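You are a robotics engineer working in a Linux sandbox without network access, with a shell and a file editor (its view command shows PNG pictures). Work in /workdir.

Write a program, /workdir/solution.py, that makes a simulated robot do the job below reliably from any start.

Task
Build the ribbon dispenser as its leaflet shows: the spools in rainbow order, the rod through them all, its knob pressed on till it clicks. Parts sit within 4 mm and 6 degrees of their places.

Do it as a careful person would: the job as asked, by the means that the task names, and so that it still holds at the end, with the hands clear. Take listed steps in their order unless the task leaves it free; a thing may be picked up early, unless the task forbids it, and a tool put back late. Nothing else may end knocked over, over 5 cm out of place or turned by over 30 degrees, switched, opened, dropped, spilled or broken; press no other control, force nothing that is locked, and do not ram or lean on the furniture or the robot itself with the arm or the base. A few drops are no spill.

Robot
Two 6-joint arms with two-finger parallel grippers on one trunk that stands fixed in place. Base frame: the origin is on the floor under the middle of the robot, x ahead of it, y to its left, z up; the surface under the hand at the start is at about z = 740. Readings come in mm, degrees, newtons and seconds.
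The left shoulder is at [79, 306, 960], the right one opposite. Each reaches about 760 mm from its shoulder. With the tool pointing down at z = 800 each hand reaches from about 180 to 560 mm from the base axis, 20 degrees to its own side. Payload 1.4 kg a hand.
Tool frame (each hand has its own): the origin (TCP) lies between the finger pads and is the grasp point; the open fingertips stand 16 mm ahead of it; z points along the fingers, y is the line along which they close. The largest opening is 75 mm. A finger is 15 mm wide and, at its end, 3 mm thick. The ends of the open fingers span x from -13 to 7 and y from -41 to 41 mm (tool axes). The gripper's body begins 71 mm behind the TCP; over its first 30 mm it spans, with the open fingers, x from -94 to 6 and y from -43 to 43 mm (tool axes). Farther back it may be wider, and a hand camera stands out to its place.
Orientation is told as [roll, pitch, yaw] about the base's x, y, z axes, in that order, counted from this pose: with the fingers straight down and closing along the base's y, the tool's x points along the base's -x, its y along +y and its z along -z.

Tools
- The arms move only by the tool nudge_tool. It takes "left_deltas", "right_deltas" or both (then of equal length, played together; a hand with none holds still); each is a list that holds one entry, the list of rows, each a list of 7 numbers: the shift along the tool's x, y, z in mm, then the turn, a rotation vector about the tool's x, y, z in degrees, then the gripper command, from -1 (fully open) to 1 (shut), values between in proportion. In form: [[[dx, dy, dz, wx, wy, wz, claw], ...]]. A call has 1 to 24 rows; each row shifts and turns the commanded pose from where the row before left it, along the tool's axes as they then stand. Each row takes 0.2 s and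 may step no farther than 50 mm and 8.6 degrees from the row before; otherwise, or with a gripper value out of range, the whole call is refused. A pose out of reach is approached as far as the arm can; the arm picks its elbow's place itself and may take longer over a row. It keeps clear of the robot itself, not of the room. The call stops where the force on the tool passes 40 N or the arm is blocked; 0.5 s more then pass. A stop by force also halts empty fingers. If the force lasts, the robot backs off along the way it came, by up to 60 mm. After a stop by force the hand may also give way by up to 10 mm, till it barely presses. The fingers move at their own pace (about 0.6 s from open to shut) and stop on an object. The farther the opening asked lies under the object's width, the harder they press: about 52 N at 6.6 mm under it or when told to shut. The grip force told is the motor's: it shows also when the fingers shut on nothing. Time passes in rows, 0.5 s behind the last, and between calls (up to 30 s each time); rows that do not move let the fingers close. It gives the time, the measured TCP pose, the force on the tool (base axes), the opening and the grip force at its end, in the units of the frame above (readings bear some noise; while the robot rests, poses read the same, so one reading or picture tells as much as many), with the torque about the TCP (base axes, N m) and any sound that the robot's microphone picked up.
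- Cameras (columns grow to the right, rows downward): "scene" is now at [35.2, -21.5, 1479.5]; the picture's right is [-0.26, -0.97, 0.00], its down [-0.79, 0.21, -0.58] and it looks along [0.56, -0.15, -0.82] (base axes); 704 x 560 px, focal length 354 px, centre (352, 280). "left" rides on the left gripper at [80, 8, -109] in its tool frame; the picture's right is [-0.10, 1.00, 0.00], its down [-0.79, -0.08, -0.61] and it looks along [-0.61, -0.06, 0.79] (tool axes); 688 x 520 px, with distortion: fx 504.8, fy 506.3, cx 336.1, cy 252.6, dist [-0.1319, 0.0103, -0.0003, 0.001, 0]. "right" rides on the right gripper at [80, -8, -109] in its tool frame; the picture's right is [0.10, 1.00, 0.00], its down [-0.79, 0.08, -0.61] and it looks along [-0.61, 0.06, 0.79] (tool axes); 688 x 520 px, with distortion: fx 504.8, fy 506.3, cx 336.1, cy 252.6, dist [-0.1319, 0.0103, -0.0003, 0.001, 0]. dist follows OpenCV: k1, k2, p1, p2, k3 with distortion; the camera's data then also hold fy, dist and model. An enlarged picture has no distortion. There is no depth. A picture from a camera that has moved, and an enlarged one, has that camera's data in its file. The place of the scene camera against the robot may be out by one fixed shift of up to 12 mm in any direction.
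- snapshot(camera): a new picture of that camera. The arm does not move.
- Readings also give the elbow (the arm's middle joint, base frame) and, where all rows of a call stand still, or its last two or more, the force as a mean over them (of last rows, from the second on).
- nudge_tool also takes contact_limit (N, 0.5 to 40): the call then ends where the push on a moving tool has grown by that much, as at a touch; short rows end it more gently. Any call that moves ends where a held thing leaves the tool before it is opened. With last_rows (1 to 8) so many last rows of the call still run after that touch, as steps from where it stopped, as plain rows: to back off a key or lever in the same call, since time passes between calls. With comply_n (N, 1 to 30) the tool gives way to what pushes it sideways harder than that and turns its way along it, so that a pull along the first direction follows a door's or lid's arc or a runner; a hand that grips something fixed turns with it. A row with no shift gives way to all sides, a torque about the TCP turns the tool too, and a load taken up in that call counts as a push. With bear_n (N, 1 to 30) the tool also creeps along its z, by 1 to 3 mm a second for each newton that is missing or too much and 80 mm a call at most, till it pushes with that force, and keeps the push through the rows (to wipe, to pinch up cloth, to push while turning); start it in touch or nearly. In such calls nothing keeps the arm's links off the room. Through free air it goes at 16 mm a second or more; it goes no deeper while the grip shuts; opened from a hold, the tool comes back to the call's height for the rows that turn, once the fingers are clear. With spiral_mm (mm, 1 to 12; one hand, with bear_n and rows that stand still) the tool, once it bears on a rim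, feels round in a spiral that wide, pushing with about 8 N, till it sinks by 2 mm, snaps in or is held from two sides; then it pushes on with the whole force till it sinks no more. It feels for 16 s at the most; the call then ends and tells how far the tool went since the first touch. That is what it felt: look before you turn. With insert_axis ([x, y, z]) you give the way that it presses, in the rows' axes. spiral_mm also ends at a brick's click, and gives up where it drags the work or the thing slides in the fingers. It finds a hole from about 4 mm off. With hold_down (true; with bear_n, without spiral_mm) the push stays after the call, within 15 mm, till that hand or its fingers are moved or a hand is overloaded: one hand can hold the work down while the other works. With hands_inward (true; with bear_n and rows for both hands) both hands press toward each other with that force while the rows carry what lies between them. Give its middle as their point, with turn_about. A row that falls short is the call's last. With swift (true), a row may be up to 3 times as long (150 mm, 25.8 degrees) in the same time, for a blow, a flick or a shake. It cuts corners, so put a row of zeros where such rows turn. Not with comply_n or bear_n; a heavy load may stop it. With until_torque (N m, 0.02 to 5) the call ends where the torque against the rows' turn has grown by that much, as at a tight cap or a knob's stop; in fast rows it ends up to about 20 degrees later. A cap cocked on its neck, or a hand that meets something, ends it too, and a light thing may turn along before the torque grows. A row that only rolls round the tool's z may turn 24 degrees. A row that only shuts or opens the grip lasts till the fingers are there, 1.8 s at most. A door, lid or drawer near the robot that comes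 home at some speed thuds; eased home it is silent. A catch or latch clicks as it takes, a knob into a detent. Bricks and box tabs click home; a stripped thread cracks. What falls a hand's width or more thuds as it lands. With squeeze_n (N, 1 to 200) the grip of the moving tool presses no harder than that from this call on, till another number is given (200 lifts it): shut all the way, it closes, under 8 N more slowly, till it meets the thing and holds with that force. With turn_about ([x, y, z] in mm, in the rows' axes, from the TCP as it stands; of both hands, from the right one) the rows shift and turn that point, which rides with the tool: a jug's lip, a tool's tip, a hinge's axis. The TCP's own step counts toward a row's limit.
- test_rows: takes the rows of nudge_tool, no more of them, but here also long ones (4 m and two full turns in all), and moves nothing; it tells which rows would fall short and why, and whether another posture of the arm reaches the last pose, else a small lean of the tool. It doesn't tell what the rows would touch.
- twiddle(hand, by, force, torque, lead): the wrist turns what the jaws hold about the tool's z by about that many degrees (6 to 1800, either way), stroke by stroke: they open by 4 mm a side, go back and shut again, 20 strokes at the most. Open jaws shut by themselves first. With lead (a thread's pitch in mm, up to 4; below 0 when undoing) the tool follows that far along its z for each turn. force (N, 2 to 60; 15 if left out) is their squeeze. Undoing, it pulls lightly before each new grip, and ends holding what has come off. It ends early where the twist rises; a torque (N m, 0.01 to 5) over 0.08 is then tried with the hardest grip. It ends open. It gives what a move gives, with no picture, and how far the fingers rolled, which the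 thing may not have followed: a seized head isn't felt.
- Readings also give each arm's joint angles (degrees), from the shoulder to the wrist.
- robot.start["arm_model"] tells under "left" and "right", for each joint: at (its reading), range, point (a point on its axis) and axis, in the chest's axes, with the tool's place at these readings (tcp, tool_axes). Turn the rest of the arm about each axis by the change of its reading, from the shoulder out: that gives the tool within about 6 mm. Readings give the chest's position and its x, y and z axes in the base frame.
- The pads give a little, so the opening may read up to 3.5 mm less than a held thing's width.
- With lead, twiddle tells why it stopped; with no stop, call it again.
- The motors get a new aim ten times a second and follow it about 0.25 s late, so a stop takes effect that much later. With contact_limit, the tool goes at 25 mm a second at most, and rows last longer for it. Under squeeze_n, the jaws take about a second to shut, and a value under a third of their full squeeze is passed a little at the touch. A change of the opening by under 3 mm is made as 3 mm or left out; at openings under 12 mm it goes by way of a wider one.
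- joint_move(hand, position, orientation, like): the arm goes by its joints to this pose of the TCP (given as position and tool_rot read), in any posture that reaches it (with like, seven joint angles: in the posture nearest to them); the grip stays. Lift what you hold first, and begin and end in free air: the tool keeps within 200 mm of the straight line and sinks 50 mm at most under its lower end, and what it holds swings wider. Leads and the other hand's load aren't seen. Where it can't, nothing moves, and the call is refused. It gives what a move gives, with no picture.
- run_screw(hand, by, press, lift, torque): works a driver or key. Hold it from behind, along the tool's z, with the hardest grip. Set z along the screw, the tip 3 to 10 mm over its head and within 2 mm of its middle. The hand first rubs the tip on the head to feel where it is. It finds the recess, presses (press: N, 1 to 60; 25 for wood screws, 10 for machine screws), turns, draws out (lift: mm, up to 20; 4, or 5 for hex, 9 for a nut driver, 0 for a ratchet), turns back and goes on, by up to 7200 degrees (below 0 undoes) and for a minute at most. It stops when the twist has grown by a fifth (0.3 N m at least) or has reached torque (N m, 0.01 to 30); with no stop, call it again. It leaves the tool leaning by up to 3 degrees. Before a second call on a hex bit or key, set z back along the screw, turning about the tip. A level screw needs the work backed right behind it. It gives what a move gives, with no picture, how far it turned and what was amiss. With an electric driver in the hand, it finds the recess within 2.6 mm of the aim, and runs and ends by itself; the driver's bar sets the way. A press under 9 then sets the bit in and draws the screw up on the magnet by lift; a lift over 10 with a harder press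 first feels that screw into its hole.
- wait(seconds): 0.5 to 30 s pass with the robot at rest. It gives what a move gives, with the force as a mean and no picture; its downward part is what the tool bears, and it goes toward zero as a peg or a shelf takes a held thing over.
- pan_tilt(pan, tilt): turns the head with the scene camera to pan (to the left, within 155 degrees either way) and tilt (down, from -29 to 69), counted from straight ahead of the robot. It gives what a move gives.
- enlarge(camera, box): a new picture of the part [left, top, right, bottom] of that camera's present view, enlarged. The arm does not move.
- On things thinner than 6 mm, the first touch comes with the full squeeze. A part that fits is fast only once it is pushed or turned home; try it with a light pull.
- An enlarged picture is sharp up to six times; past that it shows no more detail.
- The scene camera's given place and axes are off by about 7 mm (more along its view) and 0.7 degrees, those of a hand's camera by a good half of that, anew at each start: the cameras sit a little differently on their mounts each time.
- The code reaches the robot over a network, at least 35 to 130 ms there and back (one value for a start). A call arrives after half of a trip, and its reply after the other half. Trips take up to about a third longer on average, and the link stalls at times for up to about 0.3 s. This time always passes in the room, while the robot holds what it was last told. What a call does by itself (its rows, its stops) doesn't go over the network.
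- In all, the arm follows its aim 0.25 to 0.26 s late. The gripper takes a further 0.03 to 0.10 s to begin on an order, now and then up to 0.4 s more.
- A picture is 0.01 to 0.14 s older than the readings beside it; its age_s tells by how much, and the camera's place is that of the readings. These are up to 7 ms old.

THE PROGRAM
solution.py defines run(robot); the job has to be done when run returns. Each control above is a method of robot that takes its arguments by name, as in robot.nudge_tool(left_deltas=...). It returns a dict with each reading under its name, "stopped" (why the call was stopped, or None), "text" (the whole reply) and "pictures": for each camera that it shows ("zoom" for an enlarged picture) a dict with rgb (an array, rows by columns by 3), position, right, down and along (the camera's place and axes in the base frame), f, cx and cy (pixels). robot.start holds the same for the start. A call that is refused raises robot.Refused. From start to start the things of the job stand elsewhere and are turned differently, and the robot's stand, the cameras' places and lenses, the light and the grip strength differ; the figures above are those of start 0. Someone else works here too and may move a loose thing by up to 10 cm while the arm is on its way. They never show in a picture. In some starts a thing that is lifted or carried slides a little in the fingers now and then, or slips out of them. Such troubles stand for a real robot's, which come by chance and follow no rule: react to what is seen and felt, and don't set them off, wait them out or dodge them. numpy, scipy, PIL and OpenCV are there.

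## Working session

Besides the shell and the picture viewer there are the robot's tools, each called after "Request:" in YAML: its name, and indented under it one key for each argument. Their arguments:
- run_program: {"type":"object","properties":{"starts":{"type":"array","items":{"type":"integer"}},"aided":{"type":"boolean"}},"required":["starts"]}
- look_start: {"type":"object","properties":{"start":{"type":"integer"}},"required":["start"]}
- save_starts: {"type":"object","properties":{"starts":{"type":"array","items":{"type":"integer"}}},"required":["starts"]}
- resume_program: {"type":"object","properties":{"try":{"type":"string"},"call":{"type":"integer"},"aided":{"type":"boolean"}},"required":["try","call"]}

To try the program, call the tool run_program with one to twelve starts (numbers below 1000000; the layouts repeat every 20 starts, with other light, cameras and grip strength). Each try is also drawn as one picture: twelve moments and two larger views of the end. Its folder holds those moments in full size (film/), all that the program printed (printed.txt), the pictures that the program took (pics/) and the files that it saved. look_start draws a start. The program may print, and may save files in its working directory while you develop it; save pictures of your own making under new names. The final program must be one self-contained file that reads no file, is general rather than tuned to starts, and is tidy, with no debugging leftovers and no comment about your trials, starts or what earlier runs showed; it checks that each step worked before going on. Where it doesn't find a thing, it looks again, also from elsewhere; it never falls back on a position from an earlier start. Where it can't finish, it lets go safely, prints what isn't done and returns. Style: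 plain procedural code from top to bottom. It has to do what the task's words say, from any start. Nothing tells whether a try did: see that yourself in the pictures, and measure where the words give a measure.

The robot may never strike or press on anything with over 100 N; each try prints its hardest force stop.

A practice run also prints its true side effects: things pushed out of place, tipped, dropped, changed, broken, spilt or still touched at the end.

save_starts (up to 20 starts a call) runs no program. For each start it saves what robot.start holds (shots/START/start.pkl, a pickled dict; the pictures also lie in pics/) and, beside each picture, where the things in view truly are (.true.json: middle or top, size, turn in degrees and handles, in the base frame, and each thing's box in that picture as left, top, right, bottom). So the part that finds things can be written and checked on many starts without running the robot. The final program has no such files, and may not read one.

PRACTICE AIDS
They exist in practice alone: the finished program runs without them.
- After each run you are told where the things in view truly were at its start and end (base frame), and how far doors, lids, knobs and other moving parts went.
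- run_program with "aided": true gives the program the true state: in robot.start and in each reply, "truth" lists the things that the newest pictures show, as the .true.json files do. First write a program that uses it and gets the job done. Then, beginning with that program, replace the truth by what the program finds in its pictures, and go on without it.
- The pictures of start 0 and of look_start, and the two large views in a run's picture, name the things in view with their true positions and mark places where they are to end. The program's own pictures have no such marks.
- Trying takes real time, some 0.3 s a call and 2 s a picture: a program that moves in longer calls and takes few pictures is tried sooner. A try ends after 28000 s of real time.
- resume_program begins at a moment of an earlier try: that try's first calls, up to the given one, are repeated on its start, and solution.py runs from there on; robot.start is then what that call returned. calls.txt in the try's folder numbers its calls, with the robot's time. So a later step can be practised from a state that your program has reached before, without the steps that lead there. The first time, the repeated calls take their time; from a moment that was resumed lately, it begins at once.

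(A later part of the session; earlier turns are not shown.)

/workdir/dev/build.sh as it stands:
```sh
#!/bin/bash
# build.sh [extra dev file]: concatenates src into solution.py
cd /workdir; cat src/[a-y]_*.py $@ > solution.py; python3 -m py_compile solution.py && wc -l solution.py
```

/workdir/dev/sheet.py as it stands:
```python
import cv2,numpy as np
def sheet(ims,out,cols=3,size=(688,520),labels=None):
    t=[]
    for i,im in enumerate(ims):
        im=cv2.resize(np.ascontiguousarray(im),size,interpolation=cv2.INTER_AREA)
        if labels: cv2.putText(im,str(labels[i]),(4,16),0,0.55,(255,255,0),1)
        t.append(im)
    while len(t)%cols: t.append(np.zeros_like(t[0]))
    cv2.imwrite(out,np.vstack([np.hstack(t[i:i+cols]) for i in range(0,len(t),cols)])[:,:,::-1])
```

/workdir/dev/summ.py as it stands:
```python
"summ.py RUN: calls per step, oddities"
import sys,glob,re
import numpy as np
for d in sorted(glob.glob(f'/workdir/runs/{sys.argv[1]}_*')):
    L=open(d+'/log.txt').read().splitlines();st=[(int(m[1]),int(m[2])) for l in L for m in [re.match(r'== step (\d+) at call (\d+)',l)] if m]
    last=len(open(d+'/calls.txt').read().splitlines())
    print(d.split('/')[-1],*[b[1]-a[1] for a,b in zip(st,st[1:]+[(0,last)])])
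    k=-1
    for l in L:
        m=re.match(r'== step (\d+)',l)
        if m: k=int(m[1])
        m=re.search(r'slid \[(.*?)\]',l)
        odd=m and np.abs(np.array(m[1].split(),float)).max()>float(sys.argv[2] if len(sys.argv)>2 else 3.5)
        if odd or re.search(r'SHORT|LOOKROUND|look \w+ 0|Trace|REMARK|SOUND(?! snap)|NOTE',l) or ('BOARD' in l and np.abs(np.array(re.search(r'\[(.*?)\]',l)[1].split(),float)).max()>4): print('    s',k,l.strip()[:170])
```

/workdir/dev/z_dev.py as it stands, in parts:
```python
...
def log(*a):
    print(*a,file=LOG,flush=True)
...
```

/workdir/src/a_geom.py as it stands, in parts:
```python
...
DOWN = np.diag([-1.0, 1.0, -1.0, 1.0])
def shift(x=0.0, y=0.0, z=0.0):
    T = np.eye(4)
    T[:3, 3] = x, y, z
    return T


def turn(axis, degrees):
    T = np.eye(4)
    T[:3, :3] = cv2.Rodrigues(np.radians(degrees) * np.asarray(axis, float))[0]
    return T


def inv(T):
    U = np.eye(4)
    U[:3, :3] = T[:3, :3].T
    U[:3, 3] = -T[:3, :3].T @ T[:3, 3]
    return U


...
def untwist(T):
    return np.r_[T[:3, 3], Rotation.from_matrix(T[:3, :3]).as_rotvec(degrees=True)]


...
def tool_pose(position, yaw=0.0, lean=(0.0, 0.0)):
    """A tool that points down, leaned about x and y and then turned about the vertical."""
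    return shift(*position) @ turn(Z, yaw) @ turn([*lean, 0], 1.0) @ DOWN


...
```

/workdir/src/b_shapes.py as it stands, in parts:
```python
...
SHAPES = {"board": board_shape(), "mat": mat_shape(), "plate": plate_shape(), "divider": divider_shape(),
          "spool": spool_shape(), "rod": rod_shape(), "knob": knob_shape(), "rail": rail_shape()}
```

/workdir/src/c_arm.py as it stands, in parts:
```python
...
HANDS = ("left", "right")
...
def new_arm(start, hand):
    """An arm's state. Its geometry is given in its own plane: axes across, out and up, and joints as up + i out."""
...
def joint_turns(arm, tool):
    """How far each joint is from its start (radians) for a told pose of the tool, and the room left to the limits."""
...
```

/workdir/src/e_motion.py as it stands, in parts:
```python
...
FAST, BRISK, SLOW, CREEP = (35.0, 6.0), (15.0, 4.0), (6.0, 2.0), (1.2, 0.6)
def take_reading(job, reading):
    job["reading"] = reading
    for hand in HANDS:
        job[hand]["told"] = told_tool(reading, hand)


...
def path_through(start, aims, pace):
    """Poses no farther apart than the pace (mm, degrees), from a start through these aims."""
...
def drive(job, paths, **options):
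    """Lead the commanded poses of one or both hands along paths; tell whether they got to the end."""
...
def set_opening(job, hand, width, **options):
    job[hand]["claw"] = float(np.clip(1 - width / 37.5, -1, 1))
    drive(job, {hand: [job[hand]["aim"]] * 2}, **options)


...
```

Request:
run_program:
  starts: [31,38,41,34,35,64,70,43,25,28]

```text
start 31: the program ran to its end; ended at 902 s after 634 calls; force stops 0; side effects: rd rail0 is still touched; picture: runs/020_start31/film.png
truly, at the start (base frame, mm): wooden end plate middle [545.0, 340.0, 788.0], turned -90.0 degrees; wooden end plate middle [545.0, 295.0, 788.0], turned -90.0 degrees; white divider middle [590.0, 240.0, 783.0], turned -90.0 degrees; white divider middle [590.0, 195.0, 783.0], turned -90.0 degrees; white divider middle [590.0, 150.0, 783.0], turned -90.0 degrees; white divider middle [495.0, 240.0, 783.0], turned -90.0 degrees; white divider middle [495.0, 195.0, 783.0], turned -90.0 degrees; red satin spool middle [490.0, -290.0, 774.0], turned 180.0 degrees; orange satin spool middle [590.0, -220.0, 774.0], turned 180.0 degrees; yellow satin spool middle [490.0, -360.0, 774.0], turned 180.0 degrees; green satin spool middle [590.0, -360.0, 774.0], turned 180.0 degrees; blue satin spool middle [490.0, -220.0, 774.0], turned 180.0 degrees; purple satin spool middle [590.0, -290.0, 774.0], turned 180.0 degrees; wooden spool rod middle [385.0, -29.0, 762.0], turned -16.0 degrees; teal notched rail middle [410.0, -285.0, 756.0], turned -90.0 degrees; teal notched rail middle [328.0, -271.0, 756.0], turned -89.0 degrees
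truly, at the end (base frame, mm): wooden end plate middle [521.0, 71.0, 796.0], turned -90.0 degrees; wooden end plate middle [520.0, -111.0, 796.0], turned -90.0 degrees; white divider middle [521.0, 40.0, 791.0], turned -90.0 degrees; white divider middle [521.0, 10.0, 791.0], turned -90.0 degrees; white divider middle [521.0, -21.0, 791.0], turned -90.0 degrees; white divider middle [521.0, -51.0, 791.0], turned -90.0 degrees; white divider middle [521.0, -80.0, 791.0], turned -90.0 degrees; red satin spool middle [522.0, 54.0, 794.0], turned 0.0 degrees; orange satin spool middle [520.0, 26.0, 794.0], turned 179.0 degrees; yellow satin spool middle [522.0, -3.0, 794.0], turned 0.0 degrees; green satin spool middle [520.0, -36.0, 795.0], turned 0.0 degrees; blue satin spool middle [521.0, -65.0, 794.0], turned 180.0 degrees; purple satin spool middle [521.0, -94.0, 794.0], turned 0.0 degrees; teal notched rail middle [481.0, -18.0, 860.0], turned -90.0 degrees; teal notched rail middle [558.0, -21.0, 828.0], turned -90.0 degrees; teal end knob middle [521.0, 86.0, 793.0], turned 0.0 degrees
FAILED 16

start 38: the program ran to its end; ended at 883 s after 587 calls; force stops 0; side effects: none; picture: runs/020_start38/film.png
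truly, at the start (base frame, mm): wooden end plate middle [395.0, 290.0, 788.0], turned -90.0 degrees; wooden end plate middle [395.0, 245.0, 788.0], turned -90.0 degrees; white divider middle [440.0, 190.0, 783.0], turned -90.0 degrees; white divider middle [440.0, 145.0, 783.0], turned -90.0 degrees; white divider middle [440.0, 100.0, 783.0], turned -90.0 degrees; white divider middle [345.0, 190.0, 783.0], turned -90.0 degrees; white divider middle [345.0, 145.0, 783.0], turned -90.0 degrees; red satin spool middle [340.0, -340.0, 774.0], turned -180.0 degrees; orange satin spool middle [440.0, -270.0, 774.0], turned -180.0 degrees; yellow satin spool middle [340.0, -410.0, 774.0], turned -180.0 degrees; green satin spool middle [440.0, -410.0, 774.0], turned -180.0 degrees; blue satin spool middle [340.0, -270.0, 774.0], turned -180.0 degrees; purple satin spool middle [440.0, -340.0, 774.0], turned -180.0 degrees; wooden spool rod middle [235.0, -79.0, 762.0], turned -16.0 degrees; teal notched rail middle [183.0, -395.0, 756.0], turned 88.0 degrees; teal notched rail middle [210.0, -335.0, 756.0], turned -90.0 degrees
truly, at the end (base frame, mm): wooden end plate middle [371.0, 21.0, 796.0], turned -90.0 degrees; wooden end plate middle [371.0, -161.0, 796.0], turned -90.0 degrees; white divider middle [371.0, -10.0, 791.0], turned -91.0 degrees; white divider middle [370.0, -40.0, 791.0], turned -90.0 degrees; white divider middle [371.0, -70.0, 791.0], turned -90.0 degrees; white divider middle [371.0, -100.0, 791.0], turned -90.0 degrees; white divider middle [371.0, -130.0, 791.0], turned -90.0 degrees; red satin spool middle [373.0, 3.0, 794.0], turned 0.0 degrees; orange satin spool middle [372.0, -26.0, 794.0], turned 0.0 degrees; yellow satin spool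 middle [369.0, -56.0, 794.0], turned 180.0 degrees; green satin spool middle [371.0, -85.0, 794.0], turned 0.0 degrees; blue satin spool middle [371.0, -116.0, 794.0], turned -178.0 degrees; purple satin spool middle [370.0, -146.0, 794.0], turned -180.0 degrees; wooden spool rod middle [371.0, -73.0, 793.0], turned -79.0 degrees; teal notched rail middle [183.0, -395.0, 756.0], turned 88.0 degrees; teal notched rail middle [210.0, -335.0, 756.0], turned -90.0 degrees
lookround 237 ('spool', 'red')
lookround 542 ('rail', 'teal')
lookround 552 ('rail', 'teal')
lookround 562 ('rail', 'teal')
lookround 572 ('rail', 'teal')
lookround 582 ('rail', 'teal')
FAILED 15

start 41: the program ran to its end; ended at 1031 s after 717 calls; force stops 0; side effects: none; picture: runs/020_start41/film.png
truly, at the start (base frame, mm): wooden end plate middle [395.0, 340.0, 788.0], turned -90.0 degrees; wooden end plate middle [395.0, 295.0, 788.0], turned -90.0 degrees; white divider middle [440.0, 240.0, 783.0], turned -90.0 degrees; white divider middle [440.0, 195.0, 783.0], turned -90.0 degrees; white divider middle [440.0, 150.0, 783.0], turned -90.0 degrees; white divider middle [345.0, 240.0, 783.0], turned -90.0 degrees; white divider middle [345.0, 195.0, 783.0], turned -90.0 degrees; red satin spool middle [340.0, -290.0, 774.0], turned 180.0 degrees; orange satin spool middle [440.0, -220.0, 774.0], turned 180.0 degrees; yellow satin spool middle [340.0, -360.0, 774.0], turned 180.0 degrees; green satin spool middle [440.0, -360.0, 774.0], turned 180.0 degrees; blue satin spool middle [340.0, -220.0, 774.0], turned 180.0 degrees; purple satin spool middle [440.0, -290.0, 774.0], turned 180.0 degrees; wooden spool rod middle [235.0, -29.0, 762.0], turned -16.0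 degrees; teal notched rail middle [283.0, -246.0, 756.0], turned -88.0 degrees; teal notched rail middle [210.0, -285.0, 756.0], turned -90.0 degrees
truly, at the end (base frame, mm): wooden end plate middle [370.0, 73.0, 796.0], turned -90.0 degrees; wooden end plate middle [370.0, -110.0, 796.0], turned -90.0 degrees; white divider middle [371.0, 41.0, 791.0], turned -90.0 degrees; white divider middle [370.0, 11.0, 791.0], turned -90.0 degrees; white divider middle [371.0, -19.0, 791.0], turned -90.0 degrees; white divider middle [371.0, -49.0, 791.0], turned -90.0 degrees; white divider middle [371.0, -79.0, 791.0], turned -90.0 degrees; red satin spool middle [369.0, 56.0, 794.0], turned 180.0 degrees; orange satin spool middle [371.0, 27.0, 794.0], turned -180.0 degrees; yellow satin spool middle [371.0, -4.0, 794.0], turned 1.0 degrees; green satin spool middle [372.0, -34.0, 795.0], turned 0.0 degrees; blue satin spool middle [371.0, -62.0, 794.0], turned 178.0 degrees; purple satin spool middle [370.0, -94.0, 794.0], turned -178.0 degrees; wooden spool rod middle [370.0, -23.0, 793.0], turned 0.0 degrees; teal notched rail middle [333.0, -18.0, 828.0], turned -90.0 degrees; teal notched rail middle [407.0, -18.0, 828.0], turned -90.0 degrees
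lookround 563 ('rail', 'teal')
lookround 579 ('rail', 'teal')
lookround 597 ('rail', 'teal')
lookround 613 ('rail', 'teal')
DONE

start 34: the program ran to its end; ended at 999 s after 687 calls; force stops 0; side effects: none; picture: runs/020_start34/film.png
truly, at the start (base frame, mm): wooden end plate middle [445.0, 290.0, 788.0], turned -90.0 degrees; wooden end plate middle [445.0, 245.0, 788.0], turned -90.0 degrees; white divider middle [490.0, 190.0, 783.0], turned -90.0 degrees; white divider middle [490.0, 145.0, 783.0], turned -90.0 degrees; white divider middle [490.0, 100.0, 783.0], turned -90.0 degrees; white divider middle [395.0, 190.0, 783.0], turned -90.0 degrees; white divider middle [395.0, 145.0, 783.0], turned -90.0 degrees; red satin spool middle [390.0, -340.0, 774.0], turned 180.0 degrees; orange satin spool middle [490.0, -270.0, 774.0], turned 180.0 degrees; yellow satin spool middle [390.0, -410.0, 774.0], turned 180.0 degrees; green satin spool middle [490.0, -410.0, 774.0], turned 180.0 degrees; blue satin spool middle [390.0, -270.0, 774.0], turned 180.0 degrees; purple satin spool middle [490.0, -340.0, 774.0], turned 180.0 degrees; wooden spool rod middle [285.0, -79.0, 762.0], turned -16.0 degrees; teal notched rail middle [334.0, -386.0, 756.0], turned 84.0 degrees; teal notched rail middle [260.0, -335.0, 756.0], turned -90.0 degrees
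truly, at the end (base frame, mm): wooden end plate middle [421.0, 21.0, 796.0], turned -90.0 degrees; wooden end plate middle [420.0, -161.0, 796.0], turned -90.0 degrees; white divider middle [421.0, -10.0, 791.0], turned -90.0 degrees; white divider middle [420.0, -40.0, 791.0], turned -90.0 degrees; white divider middle [420.0, -70.0, 791.0], turned -90.0 degrees; white divider middle [420.0, -100.0, 791.0], turned -90.0 degrees; white divider middle [421.0, -130.0, 791.0], turned -90.0 degrees; red satin spool middle [421.0, 4.0, 794.0], turned 0.0 degrees; orange satin spool middle [420.0, -26.0, 794.0], turned 180.0 degrees; yellow satin spool middle [421.0, -55.0, 795.0], turned 0.0 degrees; green satin spool middle [422.0, -86.0, 794.0], turned 0.0 degrees; blue satin spool middle [421.0, -114.0, 794.0], turned 0.0 degrees; purple satin spool middle [420.0, -146.0, 794.0], turned 180.0 degrees; wooden spool rod middle [420.0, -74.0, 793.0], turned 0.0 degrees; teal notched rail middle [383.0, -70.0, 828.0], turned -90.0 degrees; teal notched rail middle [457.0, -71.0, 828.0], turned -90.0 degrees
DONE

start 35: the program ran to its end; ended at 970 s after 681 calls; force stops 0; side effects: none; picture: runs/020_start35/film.png
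truly, at the start (base frame, mm): wooden end plate middle [395.0, 340.0, 788.0], turned -90.0 degrees; wooden end plate middle [395.0, 295.0, 788.0], turned -90.0 degrees; white divider middle [440.0, 240.0, 783.0], turned -90.0 degrees; white divider middle [440.0, 195.0, 783.0], turned -90.0 degrees; white divider middle [440.0, 150.0, 783.0], turned -90.0 degrees; white divider middle [345.0, 240.0, 783.0], turned -90.0 degrees; white divider middle [345.0, 195.0, 783.0], turned -90.0 degrees; red satin spool middle [340.0, -290.0, 774.0], turned 180.0 degrees; orange satin spool middle [440.0, -220.0, 774.0], turned 180.0 degrees; yellow satin spool middle [340.0, -360.0, 774.0], turned 180.0 degrees; green satin spool middle [440.0, -360.0, 774.0], turned 180.0 degrees; blue satin spool middle [340.0, -220.0, 774.0], turned 180.0 degrees; purple satin spool middle [440.0, -290.0, 774.0], turned 180.0 degrees; wooden spool rod middle [235.0, -29.0, 762.0], turned -16.0 degrees; teal notched rail middle [260.0, -285.0, 756.0], turned -90.0 degrees; teal notched rail middle [283.0, -261.0, 756.0], turned -91.0 degrees
truly, at the end (base frame, mm): wooden end plate middle [371.0, 71.0, 796.0], turned -90.0 degrees; wooden end plate middle [371.0, -111.0, 796.0], turned -90.0 degrees; white divider middle [371.0, 40.0, 791.0], turned -90.0 degrees; white divider middle [371.0, 10.0, 791.0], turned -90.0 degrees; white divider middle [371.0, -20.0, 791.0], turned -91.0 degrees; white divider middle [370.0, -50.0, 791.0], turned -90.0 degrees; white divider middle [371.0, -80.0, 791.0], turned -90.0 degrees; red satin spool middle [371.0, 55.0, 794.0], turned 179.0 degrees; orange satin spool middle [371.0, 23.0, 794.0], turned -180.0 degrees; yellow satin spool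 middle [371.0, -5.0, 794.0], turned 0.0 degrees; green satin spool middle [371.0, -36.0, 794.0], turned -1.0 degrees; blue satin spool middle [370.0, -64.0, 794.0], turned -180.0 degrees; purple satin spool middle [370.0, -96.0, 794.0], turned 180.0 degrees; wooden spool rod middle [371.0, -24.0, 793.0], turned 180.0 degrees; teal notched rail middle [408.0, -20.0, 828.0], turned -90.0 degrees; teal notched rail middle [334.0, -20.0, 828.0], turned -90.0 degrees
DONE

start 64: the program ran to its end; ended at 420 s after 277 calls; force stops 0; side effects: rd wall2 is still touched; picture: runs/020_start64/film.png
truly, at the start (base frame, mm): wooden end plate middle [545.0, 290.0, 788.0], turned -90.0 degrees; wooden end plate middle [545.0, 245.0, 788.0], turned -90.0 degrees; white divider middle [590.0, 190.0, 783.0], turned -90.0 degrees; white divider middle [590.0, 145.0, 783.0], turned -90.0 degrees; white divider middle [590.0, 100.0, 783.0], turned -90.0 degrees; white divider middle [495.0, 190.0, 783.0], turned -90.0 degrees; white divider middle [495.0, 145.0, 783.0], turned -90.0 degrees; red satin spool middle [490.0, -340.0, 774.0], turned 180.0 degrees; orange satin spool middle [590.0, -270.0, 774.0], turned 180.0 degrees; yellow satin spool middle [490.0, -410.0, 774.0], turned 180.0 degrees; green satin spool middle [590.0, -410.0, 774.0], turned 180.0 degrees; blue satin spool middle [490.0, -270.0, 774.0], turned 180.0 degrees; wooden spool rod middle [385.0, -79.0, 762.0], turned -16.0 degrees; teal notched rail middle [410.0, -335.0, 756.0], turned -90.0 degrees; teal notched rail middle [360.0, -335.0, 756.0], turned -90.0 degrees; teal end knob middle [410.0, 130.0, 758.0], turned -89.0 degrees
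truly, at the end (base frame, mm): wooden end plate middle [518.0, 21.0, 796.0], turned -89.0 degrees; wooden end plate middle [521.0, -161.0, 796.0], turned -89.0 degrees; white divider middle [521.0, -71.0, 802.0], turned -88.0 degrees; white divider middle [520.0, -100.0, 791.0], turned -89.0 degrees; white divider middle [520.0, -130.0, 791.0], turned -89.0 degrees; red satin spool middle [490.0, -340.0, 774.0], turned 180.0 degrees; orange satin spool middle [590.0, -270.0, 774.0], turned 180.0 degrees; yellow satin spool middle [490.0, -410.0, 774.0], turned 180.0 degrees; green satin spool middle [590.0, -410.0, 774.0], turned 180.0 degrees; blue satin spool middle [490.0, -270.0, 774.0], turned 180.0 degrees; purple satin spool middle [590.0, -340.0, 774.0], turned 180.0 degrees; wooden spool rod middle [385.0, -79.0, 762.0], turned -16.0 degrees; teal notched rail middle [410.0, -335.0, 756.0], turned -90.0 degrees; teal notched rail middle [360.0, -335.0, 756.0], turned -90.0 degrees; teal end knob middle [410.0, 130.0, 758.0], turned -89.0 degrees; slotted oak plinth middle [519.0, -70.0, 758.0], turned -89.0 degrees
FAILED 4

start 70: the program ran to its end; ended at 418 s after 281 calls; force stops 0; side effects: none; picture: runs/020_start70/film.png
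truly, at the start (base frame, mm): wooden end plate middle [495.0, 240.0, 788.0], turned -90.0 degrees; wooden end plate middle [495.0, 195.0, 788.0], turned -90.0 degrees; white divider middle [540.0, 140.0, 783.0], turned -90.0 degrees; white divider middle [540.0, 95.0, 783.0], turned -90.0 degrees; white divider middle [540.0, 50.0, 783.0], turned -90.0 degrees; white divider middle [445.0, 140.0, 783.0], turned -90.0 degrees; white divider middle [445.0, 95.0, 783.0], turned -90.0 degrees; red satin spool middle [440.0, -390.0, 774.0], turned 180.0 degrees; orange satin spool middle [540.0, -320.0, 774.0], turned 180.0 degrees; yellow satin spool middle [440.0, -460.0, 774.0], turned 180.0 degrees; green satin spool middle [540.0, -460.0, 774.0], turned 180.0 degrees; blue satin spool middle [440.0, -320.0, 774.0], turned 180.0 degrees; purple satin spool middle [540.0, -390.0, 774.0], turned 180.0 degrees; wooden spool rod middle [335.0, -129.0, 762.0], turned -16.0 degrees; teal notched rail middle [360.0, -385.0, 756.0], turned -90.0 degrees; teal notched rail middle [310.0, -385.0, 756.0], turned -90.0 degrees
truly, at the end (base frame, mm): wooden end plate middle [468.0, -29.0, 796.0], turned -89.0 degrees; wooden end plate middle [470.0, -211.0, 796.0], turned -89.0 degrees; white divider middle [540.0, 140.0, 783.0], turned -90.0 degrees; white divider middle [468.0, -90.0, 791.0], turned -89.0 degrees; white divider middle [469.0, -120.0, 791.0], turned -89.0 degrees; white divider middle [470.0, -150.0, 791.0], turned -89.0 degrees; white divider middle [470.0, -180.0, 791.0], turned -89.0 degrees; red satin spool middle [440.0, -390.0, 774.0], turned 180.0 degrees; orange satin spool middle [540.0, -320.0, 774.0], turned 180.0 degrees; yellow satin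 spool middle [440.0, -460.0, 774.0], turned 180.0 degrees; green satin spool middle [540.0, -460.0, 774.0], turned 180.0 degrees; blue satin spool middle [440.0, -320.0, 774.0], turned 180.0 degrees; purple satin spool middle [540.0, -390.0, 774.0], turned 180.0 degrees; wooden spool rod middle [335.0, -129.0, 762.0], turned -17.0 degrees; teal notched rail middle [360.0, -385.0, 756.0], turned -90.0 degrees; teal notched rail middle [310.0, -385.0, 756.0], turned -90.0 degrees
FAILED 6

start 43: the program ran to its end; ended at 914 s after 651 calls; force stops 0; side effects: none; picture: runs/020_start43/film.png
truly, at the start (base frame, mm): wooden end plate middle [445.0, 290.0, 788.0], turned -90.0 degrees; wooden end plate middle [445.0, 245.0, 788.0], turned -90.0 degrees; white divider middle [490.0, 190.0, 783.0], turned -90.0 degrees; white divider middle [490.0, 145.0, 783.0], turned -90.0 degrees; white divider middle [490.0, 100.0, 783.0], turned -90.0 degrees; white divider middle [395.0, 190.0, 783.0], turned -90.0 degrees; white divider middle [395.0, 145.0, 783.0], turned -90.0 degrees; red satin spool middle [390.0, -340.0, 774.0], turned 180.0 degrees; orange satin spool middle [490.0, -270.0, 774.0], turned 180.0 degrees; yellow satin spool middle [390.0, -410.0, 774.0], turned 180.0 degrees; green satin spool middle [490.0, -410.0, 774.0], turned 180.0 degrees; blue satin spool middle [390.0, -270.0, 774.0], turned 180.0 degrees; purple satin spool middle [490.0, -340.0, 774.0], turned 180.0 degrees; wooden spool rod middle [285.0, -79.0, 762.0], turned -16.0 degrees; teal notched rail middle [310.0, -335.0, 756.0], turned -90.0 degrees; teal notched rail middle [260.0, -335.0, 756.0], turned -90.0 degrees
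truly, at the end (base frame, mm): wooden end plate middle [421.0, 21.0, 796.0], turned -90.0 degrees; wooden end plate middle [421.0, -161.0, 796.0], turned -90.0 degrees; white divider middle [421.0, -10.0, 791.0], turned -90.0 degrees; white divider middle [421.0, -40.0, 791.0], turned -90.0 degrees; white divider middle [420.0, -70.0, 791.0], turned -90.0 degrees; white divider middle [420.0, -100.0, 791.0], turned -90.0 degrees; white divider middle [421.0, -130.0, 791.0], turned -90.0 degrees; red satin spool middle [422.0, 3.0, 794.0], turned 0.0 degrees; orange satin spool middle [420.0, -24.0, 795.0], turned 180.0 degrees; yellow satin spool middle [422.0, -54.0, 794.0], turned 0.0 degrees; green satin spool middle [420.0, -85.0, 795.0], turned 0.0 degrees; blue satin spool middle [421.0, -115.0, 795.0], turned -180.0 degrees; purple satin spool middle [419.0, -145.0, 794.0], turned 0.0 degrees; wooden spool rod middle [421.0, -74.0, 793.0], turned 0.0 degrees; teal notched rail middle [384.0, -70.0, 828.0], turned -90.0 degrees; teal notched rail middle [457.0, -70.0, 828.0], turned -90.0 degrees
DONE

start 25: the program ran to its end; ended at 889 s after 607 calls; force stops 0; side effects: none; picture: runs/020_start25/film.png
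truly, at the start (base frame, mm): wooden end plate middle [395.0, 340.0, 788.0], turned -90.0 degrees; wooden end plate middle [395.0, 295.0, 788.0], turned -90.0 degrees; white divider middle [440.0, 240.0, 783.0], turned -90.0 degrees; white divider middle [440.0, 195.0, 783.0], turned -90.0 degrees; white divider middle [440.0, 150.0, 783.0], turned -90.0 degrees; white divider middle [345.0, 240.0, 783.0], turned -90.0 degrees; white divider middle [345.0, 195.0, 783.0], turned -90.0 degrees; red satin spool middle [340.0, -290.0, 774.0], turned 180.0 degrees; orange satin spool middle [440.0, -220.0, 774.0], turned 180.0 degrees; yellow satin spool middle [340.0, -360.0, 774.0], turned 180.0 degrees; green satin spool middle [440.0, -360.0, 774.0], turned 180.0 degrees; blue satin spool middle [340.0, -220.0, 774.0], turned 180.0 degrees; purple satin spool middle [440.0, -290.0, 774.0], turned 180.0 degrees; wooden spool rod middle [235.0, -29.0, 762.0], turned -16.0 degrees; teal notched rail middle [260.0, -285.0, 756.0], turned -90.0 degrees; teal notched rail middle [210.0, -285.0, 756.0], turned -90.0 degrees
truly, at the end (base frame, mm): wooden end plate middle [371.0, 71.0, 796.0], turned -90.0 degrees; wooden end plate middle [370.0, -111.0, 796.0], turned -90.0 degrees; white divider middle [371.0, 40.0, 791.0], turned -90.0 degrees; white divider middle [370.0, 10.0, 791.0], turned -90.0 degrees; white divider middle [370.0, -20.0, 791.0], turned -90.0 degrees; white divider middle [370.0, -50.0, 791.0], turned -90.0 degrees; white divider middle [370.0, -80.0, 791.0], turned -90.0 degrees; red satin spool middle [371.0, 55.0, 795.0], turned -180.0 degrees; orange satin spool middle [370.0, 26.0, 795.0], turned 180.0 degrees; yellow satin spool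 middle [371.0, -6.0, 794.0], turned 0.0 degrees; green satin spool middle [371.0, -35.0, 794.0], turned 0.0 degrees; blue satin spool middle [371.0, -65.0, 795.0], turned -180.0 degrees; purple satin spool middle [370.0, -95.0, 794.0], turned 180.0 degrees; wooden spool rod middle [371.0, -23.0, 793.0], turned 180.0 degrees; teal notched rail middle [260.0, -285.0, 756.0], turned -90.0 degrees; teal notched rail middle [210.0, -285.0, 756.0], turned -90.0 degrees
lookround 535 ('rail', 'teal')
lookround 551 ('rail', 'teal')
lookround 569 ('rail', 'teal')
lookround 585 ('rail', 'teal')
lookround 601 ('rail', 'teal')
FAILED 15

start 28: the program ran to its end; ended at 894 s after 595 calls; force stops 0; side effects: none; picture: runs/020_start28/film.png
truly, at the start (base frame, mm): wooden end plate middle [395.0, 290.0, 788.0], turned -90.0 degrees; wooden end plate middle [395.0, 245.0, 788.0], turned -90.0 degrees; white divider middle [440.0, 190.0, 783.0], turned -90.0 degrees; white divider middle [440.0, 145.0, 783.0], turned -90.0 degrees; white divider middle [440.0, 100.0, 783.0], turned -90.0 degrees; white divider middle [345.0, 190.0, 783.0], turned -90.0 degrees; white divider middle [345.0, 145.0, 783.0], turned -90.0 degrees; red satin spool middle [340.0, -340.0, 774.0], turned 180.0 degrees; orange satin spool middle [440.0, -270.0, 774.0], turned 180.0 degrees; yellow satin spool middle [340.0, -410.0, 774.0], turned 180.0 degrees; green satin spool middle [440.0, -410.0, 774.0], turned 180.0 degrees; blue satin spool middle [340.0, -270.0, 774.0], turned 180.0 degrees; purple satin spool middle [440.0, -340.0, 774.0], turned 180.0 degrees; wooden spool rod middle [235.0, -79.0, 762.0], turned -16.0 degrees; teal notched rail middle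 [260.0, -335.0, 756.0], turned -90.0 degrees; teal notched rail middle [210.0, -335.0, 756.0], turned -90.0 degrees
truly, at the end (base frame, mm): wooden end plate middle [371.0, 21.0, 796.0], turned -90.0 degrees; wooden end plate middle [371.0, -161.0, 796.0], turned -90.0 degrees; white divider middle [371.0, -10.0, 791.0], turned -90.0 degrees; white divider middle [371.0, -40.0, 791.0], turned -90.0 degrees; white divider middle [370.0, -70.0, 791.0], turned -90.0 degrees; white divider middle [370.0, -100.0, 791.0], turned -90.0 degrees; white divider middle [371.0, -130.0, 791.0], turned -90.0 degrees; red satin spool middle [372.0, 6.0, 794.0], turned 0.0 degrees; orange satin spool middle [368.0, -25.0, 794.0], turned 180.0 degrees; yellow satin spool middle [371.0, -55.0, 794.0], turned 0.0 degrees; green satin spool middle [371.0, -86.0, 794.0], turned 0.0 degrees; blue satin spool middle [371.0, -114.0, 794.0], turned 179.0 degrees; purple satin spool middle [371.0, -146.0, 794.0], turned -179.0 degrees; wooden spool rod middle [371.0, -74.0, 793.0], turned -74.0 degrees; teal notched rail middle [260.0, -335.0, 756.0], turned -90.0 degrees; teal notched rail middle [210.0, -335.0, 756.0], turned -90.0 degrees
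lookround 254 ('spool', 'red')
lookround 559 ('rail', 'teal')
lookround 567 ('rail', 'teal')
lookround 575 ('rail', 'teal')
lookround 583 ('rail', 'teal')
lookround 591 ('rail', 'teal')
FAILED 15
```

```bash
cd /workdir; python3 dev/summ.py 020 4.5 | grep -v "LOOKROUND" | cut -c1-150 | awk '!/SHORT/ || c++<12'
```

```text
020_start25 28 31 34 35 29 26 30 35 34 39 38 37 34 37 38 83
    s 12 #440 look held 1 q0.70 m[0.68 0.72] at [1.3 -68.0 50.8 -7.8 -0.2 1.0] slid [-6.9 -1.8 7.5 0.3 8.0 -1.0] w55.4 F[-0 0 1]
    s 15 #533 SHORT right[207 -278 787 91 -3 -4]->[208 -277 774 91 -2 -5]
    s 15 #550 SHORT right[206 -278 786 91 -3 -4]->[209 -277 773 91 -3 -4]
    s 15 #567 SHORT right[208 -280 787 91 -3 -4]->[209 -278 772 91 -3 -5]
    s 15 #584 SHORT right[208 -277 787 91 -3 -4]->[209 -279 772 91 -3 -5]
    s 15 #601 SHORT right[205 -277 853 91 -3 -4]->[210 -279 838 91 -3 -5]
020_start28 36 34 35 30 33 28 35 44 34 39 36 34 41 37 34 46
    s 7 #252 SHORT right[230 -301 981 15 -18 -31]->[343 -331 834 -89 -0 -42]
    s 7 #259 SHORT left[240 183 1032 -73 -3 -30]->[270 202 1055 -67 -8 -33]
    s 15 #557 SHORT right[206 -338 794 -90 4 -3]->[201 -338 768 -89 5 -2]
    s 15 #564 SHORT left[256 199 1026 -66 -6 -31]->[272 210 1047 -64 -11 -33]
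    s 15 #565 SHORT right[209 -338 853 -89 1 -3]->[205 -340 820 -89 1 -3]
    s 15 #568 SHORT left[245 489 1031 28 -2 -1]->[234 528 1018 39 -3 9]
    s 15 #572 SHORT left[256 200 1022 -66 -6 -31]->[272 210 1047 -64 -11 -33]
020_start31 28 28 31 30 28 28 33 37 34 57 36 36 43 37 50 56 23
    s 7 #262 look free 0 q0.43 m[0.68 0.82] at [2.3 74.5 56.9 -0.7 -0.7 -0.9] tool [-1.8 -8.3 43.6] w62.6 F[-2 -1 -2]
    s 16 #634 look held 1 q0.83 m[0.67 0.66] at [-39.5 -0.6 101.6 -0.3 6.3 -0.2] slid [5.7 0.4 3.8 -1.2 0.5 0.5] w4.9 F[-1 -0 0]
020_start34 63 31 35 46 31 31 31 39 37 39 36 34 34 38 39 41 61 1
020_start35 33 30 28 31 28 28 28 39 34 36 36 34 41 41 38 48 106 1
020_start38 26 28 42 30 28 31 28 46 36 39 36 34 34 35 41 53
020_start41 32 29 31 35 31 33 31 37 43 38 38 34 36 39 46 106 56 1
020_start43 63 29 33 31 31 28 31 41 36 36 36 36 36 35 44 42 42 1
020_start64 60 32 74 33 59
020_start70 60 29 40 37 65 31 0
```

```bash
cd /workdir && cat > dev/lg.sh <<'E'
#!/bin/bash
# lg.sh run step [n]: compact log of a step
sed -n "/== step $2 /,/== step $(($2+1)) /p" /workdir/runs/$1/log.txt | grep -v " view " | sed -E 's/look (h|f)[a-z]+ 1 q([0-9.]+) m\[[^]]*\] at/\1\2/; s/slid \[[^]]*\]//; s/ +/ /g' | cut -c1-130 | tail -${3:-40}
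E
chmod +x dev/lg.sh; dev/lg.sh 020_start31 16 14; echo; dev/lg.sh 020_start64 4 24; echo; dev/lg.sh 020_start70 6 5
```

```text
== step 16 at call 611 clock 872.1 real 1252
 #611 take right teal rail cost 1.3 [-110 -265 26 90 -0 -20] -> [-37 -0 98 90 0 -20]
 #614 f0.91 [-110.6 -265.8 0.4 0.3 1.1 -0.0] tool [1.6 1.0 78.0] w19.7 F[1 -1 1]
 #616 f0.87 [-110.6 -266.7 0.9 0.2 0.9 -0.0] tool [-1.0 1.8 50.0] w19.7 F[-1 1 2]
 #618 f0.85 [-110.5 -266.8 1.2 0.0 0.6 0.0] tool [0.1 1.2 25.6] w19.7 F[-1 1 1]
 #620 f0.94 [-110.5 -266.8 1.0 0.5 1.0 0.3] tool [0.1 1.3 25.0] w5.0 F[0 0 0]
 BOARD [-0.17 -0.19 0.00 0.00 0.00 -0.27]
 #625 h0.94 [-35.3 -2.2 109.8 -0.1 -0.8 -0.4] w4.9 F[-2 -2 -0]
 #628 h0.94 [-41.0 2.4 92.0 -0.1 6.4 -0.3] w4.9 F[0 1 -0]
 #631 h0.94 [-41.5 1.4 92.3 -0.2 5.8 -0.2] w4.9 F[-5 -2 -1]
 #632 SHORT right[482 -19 880 87 8 -20]->[485 -25 871 87 8 -20]
 #634 h0.83 [-39.5 -0.6 101.6 -0.3 6.3 -0.2] w4.9 F[-1 -0 0]

== step 4 at call 218 clock 328.0 real 452
 #218 take left white divider cost 2.0 [57 170 62 0 0 -40] -> [-13 0 70 0 0 -40]
 #220 f0.95 [71.6 168.3 -0.1 -1.3 -0.3 -0.5] tool [-13.4 -3.8 122.7] w18.3 F[-1 0 1]
 #222 f0.79 [73.1 168.8 -0.2 -0.5 -0.3 -0.6] tool [-15.4 2.2 86.4] w18.3 F[4 -2 -0]
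 #224 f0.79 [74.9 169.0 -0.2 -0.3 -0.3 0.0] tool [-16.5 -0.5 88.2] w18.3 F[0 -0 2]
 #226 f0.84 [75.7 169.3 -0.3 -0.2 -0.3 0.3] tool [-13.5 -0.1 85.9] w18.3 F[3 -2 3]
 #228 f0.81 [73.9 169.2 -0.7 -0.2 -0.6 -0.1] tool [-14.0 0.1 61.2] w18.3 F[-7 3 1]
 #230 f0.76 [74.0 169.2 -0.7 -0.2 -0.6 -0.3] tool [-13.6 0.1 61.6] w3.2 F[0 1 0]
 #235 h0.75 [-1.5 -0.5 110.9 0.1 -0.0 -2.6] w3.2 F[1 -1 -0]
 #238 h0.81 [0.9 -1.8 25.4 -0.7 -5.1 0.6] w3.2 F[1 -1 1]
 #241 h0.82 [2.0 -1.1 27.3 0.3 -5.9 -0.7] w3.2 F[1 -0 0]
 #244 h0.83 [0.0 0.1 26.3 -0.1 -4.5 0.1] w3.2 F[1 0 0]
 #247 h0.80 [1.2 -1.1 26.6 -0.0 -5.2 0.1] w3.2 F[-0 1 0]
 #251 h0.82 [1.1 -0.5 19.1 1.3 -1.3 0.2] w3.2 F[-2 0 4]
 #254 h0.82 [2.2 1.3 23.6 -0.3 -5.1 -0.9] w3.2 F[2 -2 1]
 #257 h0.80 [1.2 0.8 25.3 0.2 -4.9 0.3] w3.2 F[-4 6 1]
 #261 h0.84 [2.0 -1.0 19.6 0.9 -2.1 -0.6] w3.2 F[-2 1 5]
 #264 h0.81 [1.8 0.9 24.9 -0.1 -5.1 0.0] w3.2 F[0 0 1]
 #269 h0.84 [2.0 -1.0 20.0 0.9 -2.0 -0.5] w3.2 F[-4 2 7]
 #272 h0.82 [1.4 -1.0 24.1 -0.6 -4.5 0.2] w3.2 F[-5 6 0]
 #277 h0.78 [1.6 -1.0 20.0 0.8 -2.3 -0.6] w3.2 F[-3 1 5]

== step 6 at call 281 clock 417.4 real 579
```

```bash
cd /workdir && grep -E "^(626|629|632) " runs/020_start31/trace.txt | cut -c1-220; cat > dev/t14.py <<'E'
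import sys;sys.path.insert(0,'/workdir/dev')
from lib import *
def load(run,k):
    _,_,st,job=pickle.load(open(f'/workdir/runs/{run}/ck{k:02d}.pkl','rb'))
    for p in job['parts']+[job['board']]: p['shape']=SHAPES[p['kind']]
    return job
if __name__=='__main__':
    job=load('020_start70',6)
    print(untwist(job['board']['pose']))
    for p in job['parts']:
        if p['kind'] in('divider','plate'): print(p['kind'],untwist(p['pose']),p['place'] is not None,p['quality'])
E
python3 dev/t14.py; head -12 runs/020_start70/log.txt | cut -c1-150
```

```text
626 nudge 897.3 r8 [369.6 225.3 1049.5][3.7 -32.8 -64.7]F[0.0 -0.3 0.5]w75.0 g0.0 | [480.8 -21.0 864.7][9.3 -19.9 85.0]F[0.3 1.4 -0.2]w4.9 g53.3 |
629 nudge 899.9 r7 [369.6 225.3 1049.5][3.7 -32.8 -64.7]F[0.1 -0.4 0.3]w75.0 g0.0 | [480.5 -22.6 864.9][8.7 -19.8 85.2]F[-5.0 -1.7 -0.7]w4.9 g54.0 |
632 nudge 901.4 r7 [369.6 225.4 1049.5][3.7 -32.8 -64.6]F[-0.9 0.0 0.5]w75.0 g0.0 | [481.8 -19.4 879.6][7.9 -20.1 85.7]F[-1.0 -0.5 0.2]w4.9 g53.8 |
[-1.39  0.02  0.    0.    0.    0.79]
plate [ -0.42 -91.14   8.32   0.11  -0.09   0.84] True 0.821470602862204
plate [-2.97 90.89  8.42  0.17 -0.13  0.91] True 0.8061219304117632
divider [-2.52  0.07  8.55  0.07 -0.3   1.05] True 0.8368964193285785
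divider [-12.   110.08  -0.     0.26  -0.    -0.08] False 0.7473341098635887
divider [ -0.72 -29.99   8.33   0.09   0.09   1.4 ] True 0.8639166976744427
divider [ -0.16 -59.57   8.28   0.22   0.13   1.05] True 0.8362139379025053
divider [-1.58 29.94  8.58  0.06 -0.55  0.97] True 0.8767602324091552
missing []
     #9 view left m0.83 jump [9.0 12.3 -4.0 3.2 -2.4 -0.5]
missing []
     #15 view right m0.65 jump [9.0 13.2 -1.7 -0.4 -0.9 -0.3]
missing []
missing [] kit [479.0 -105.5 743.0 0.0 0.0 0.6]
== step 0 at call 19 clock 45.4 real 82
  #19 take left wood plate cost 1.0 [25 315 76 -0 -0 -25] -> [0 91 84 0 0 -25]
   #21 look free 1 q0.81 m[0.69] at [24.8 314.8 0.2 0.0 -0.3 0.1] tool [-0.5 -2.6 128.1] w19.8 F[-2 0 0]
   #23 look free 1 q0.77 m[0.66] at [24.4 314.4 0.3 -0.1 0.0 0.1] tool [3.3 3.5 102.7] w19.8 F[0 1 0]
     #25 view left m0.58 jump [-0.2 0.2 -0.1 -0.0 0.0 0.1]
   #25 look free 1 q0.76 m[0.58] at [24.5 314.4 0.3 -0.1 -0.0 0.2] tool [-0.2 0.1 101.8] w19.8 F[0 0 1]
```

```bash
cd /workdir && cat > dev/z_probe.py <<'E'


def run(robot):
    job = {"robot": robot, "kit": np.eye(4), "parts": [], **{hand: new_arm(robot.start, hand) for hand in HANDS}}
    take_reading(job, robot.start)
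    drive(job,{'right':path_through(job['right']['aim'],[tool_pose((300,-300,900))],FAST)})
    set_opening(job,'right',20)
    a=job['right']['aim'];first=[1]
    def ok(T):
        via=T.copy();via[0,3]=max(300,T[0,3])
        r=robot.test_rows(right_deltas=[[[*untwist(inv(a)@via).tolist(),job['right']['claw']],[*untwist(inv(via)@T).tolist(),job['right']['claw']]]])
        bad='short' in r['text'] and 'no row' not in r['text'].lower()
        if len(first)<4 and (len(first)==1 or bad): print(r['text'][:500]);first.append(1)
        return not bad
    import pickle;out=[]
    for yaw,tilt,lean in ((90,0,0),(-90,0,0),(90,0,10),(90,0,20),(90,30,0),(-90,-30,0),(-90,20,0),(90,-20,0),(0,0,0),(0,0,-30)):
        row=[]
        for y,z in ((-280,772),(-340,772),(-400,772),(-450,772),(-500,772),(-280,822),(-280,900),(-280,1000)):
            lo,hi=100,300
            pose=lambda x: shift(x,y,z)@turn(Y,lean)@turn(X,tilt)@turn(Z,yaw)@DOWN
            for _ in range(6):
                m=(lo+hi)/2
                if ok(pose(m)): hi=m
                else: lo=m
            row.append(f"{hi:.0f}({joint_turns(job['right'],pose(lo))[1]:.0f})");out.append((pose(hi),joint_turns(job['right'],pose(lo))[1]))
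        print(yaw,tilt,lean,*row)
    pickle.dump(out,open('limits.pkl','wb'))
E
dev/build.sh dev/z_probe.py
```

```text
1567 solution.py
```

Request:
run_program:
  starts: [25]

```text
start 25: the program ran to its end; ended at 48 s after 482 calls; force stops 0; side effects: none; picture: runs/021_start25/film.png
truly, at the start (base frame, mm): wooden end plate middle [395.0, 340.0, 788.0], turned -90.0 degrees; wooden end plate middle [395.0, 295.0, 788.0], turned -90.0 degrees; white divider middle [440.0, 240.0, 783.0], turned -90.0 degrees; white divider middle [440.0, 195.0, 783.0], turned -90.0 degrees; white divider middle [440.0, 150.0, 783.0], turned -90.0 degrees; white divider middle [345.0, 240.0, 783.0], turned -90.0 degrees; white divider middle [345.0, 195.0, 783.0], turned -90.0 degrees; red satin spool middle [340.0, -290.0, 774.0], turned 180.0 degrees; orange satin spool middle [440.0, -220.0, 774.0], turned 180.0 degrees; yellow satin spool middle [340.0, -360.0, 774.0], turned 180.0 degrees; green satin spool middle [440.0, -360.0, 774.0], turned 180.0 degrees; blue satin spool middle [340.0, -220.0, 774.0], turned 180.0 degrees; purple satin spool middle [440.0, -290.0, 774.0], turned 180.0 degrees; wooden spool rod middle [235.0, -29.0, 762.0], turned -16.0 degrees; teal notched rail middle [260.0, -285.0, 756.0], turned -90.0 degrees; teal notched rail middle [210.0, -285.0, 756.0], turned -90.0 degrees
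truly, at the end (base frame, mm): wooden end plate middle [395.0, 340.0, 788.0], turned -90.0 degrees; wooden end plate middle [395.0, 295.0, 788.0], turned -90.0 degrees; white divider middle [440.0, 240.0, 783.0], turned -90.0 degrees; white divider middle [440.0, 195.0, 783.0], turned -90.0 degrees; white divider middle [440.0, 150.0, 783.0], turned -90.0 degrees; white divider middle [345.0, 240.0, 783.0], turned -90.0 degrees; white divider middle [345.0, 195.0, 783.0], turned -90.0 degrees; red satin spool middle [340.0, -290.0, 774.0], turned 180.0 degrees; orange satin spool middle [440.0, -220.0, 774.0], turned 180.0 degrees; yellow satin spool middle [340.0, -360.0, 774.0], turned 180.0 degrees; green satin spool middle [440.0, -360.0, 774.0], turned 180.0 degrees; blue satin spool middle [340.0, -220.0, 774.0], turned 180.0 degrees; purple satin spool middle [440.0, -290.0, 774.0], turned 180.0 degrees; wooden spool rod middle [235.0, -29.0, 762.0], turned -16.0 degrees; teal notched rail middle [260.0, -285.0, 756.0], turned -90.0 degrees; teal notched rail middle [210.0, -285.0, 756.0], turned -90.0 degrees
right hand would fall short: row 2 (row 2: the arm would meet the robot's body; short by 7.0 mm and 0.0 degrees; no clear posture reaches the last pose from here; it does with the tool turned by [-11.0, 11.0, 0.0] degrees about the base axes)
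right hand would fall short: row 2 (row 2: the arm would meet the robot's body; short by 5.0 mm and 0.0 degrees; no clear posture reaches the last pose from here; it does with the tool turned by [-11.0, 11.0, 0.0] degrees about the base axes)
right hand would fall short: row 2 (row 2: the arm would meet the robot's body; short by 7.0 mm and 0.0 degrees; no clear posture reaches the last pose from here; it does with the tool turned by [-11.0, 11.0, 0.0] degrees about the base axes)
90 0 0 206(14) 206(11) 206(6) 253(-1) 300(-5) 191(17) 159(20) 178(-0)
-90 0 0 206(12) 206(16) 206(24) 116(24) 103(35) 191(15) 166(17) 194(-0)
90 0 10 191(19) 191(16) 191(8) 222(-1) 300(-2) 181(22) 150(16) 300(-1)
90 0 20 178(24) 178(22) 178(11) 181(-2) 272(-1) 178(28) 138(13) 300(-9)
90 30 0 200(12) 238(-1) 300(-7) 300(-16) 300(-22) 194(15) 162(11) 231(-0)
-90 -30 0 206(0) 206(12) 206(10) 206(13) 184(16) 197(-1) 197(-1) 294(-1)
-90 20 0 206(17) 206(26) 206(38) 103(41) 103(43) 197(19) 166(19) 203(-1)
90 -20 0 206(23) 206(14) 206(9) 206(7) 256(-1) 203(25) 150(18) 212(-0)
0 0 0 200(20) 197(20) 169(19) 169(26) 103(28) 225(30) 209(29) 147(-1)
0 0 -30 300(13) 300(14) 300(19) 300(26) 103(24) 253(10) 278(28) 125(-2)
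```

```bash
cd /workdir
ls runs/020_start43/ | grep -c jpg; grep "== step" runs/020_start43/log.txt | awk '{printf "%s:%s ", $3,$6}'; python3 - <<'E'
import cv2,numpy as np,glob,re
d='/workdir/runs/020_start43/'
L=open(d+'log.txt').read()
def first(step,k=0):
    s=L[L.index(f'== step {step} '):];return int(re.findall(r'#(\d+) look',s)[k])
ims=[cv2.imread(d+f'v{first(s,k):04d}.jpg') for s,k in ((6,0),(12,0),(14,0),(16,0))]
cv2.imwrite('/workdir/pics/a.png',np.vstack([np.hstack(ims[:2]),np.hstack(ims[2:])]))
E
```

```text
307
0:20 1:83 2:112 3:145 4:176 5:207 6:235 7:266 8:307 9:343 10:379 11:415 12:451 13:487 14:522 15:566 16:608 17:650 
```

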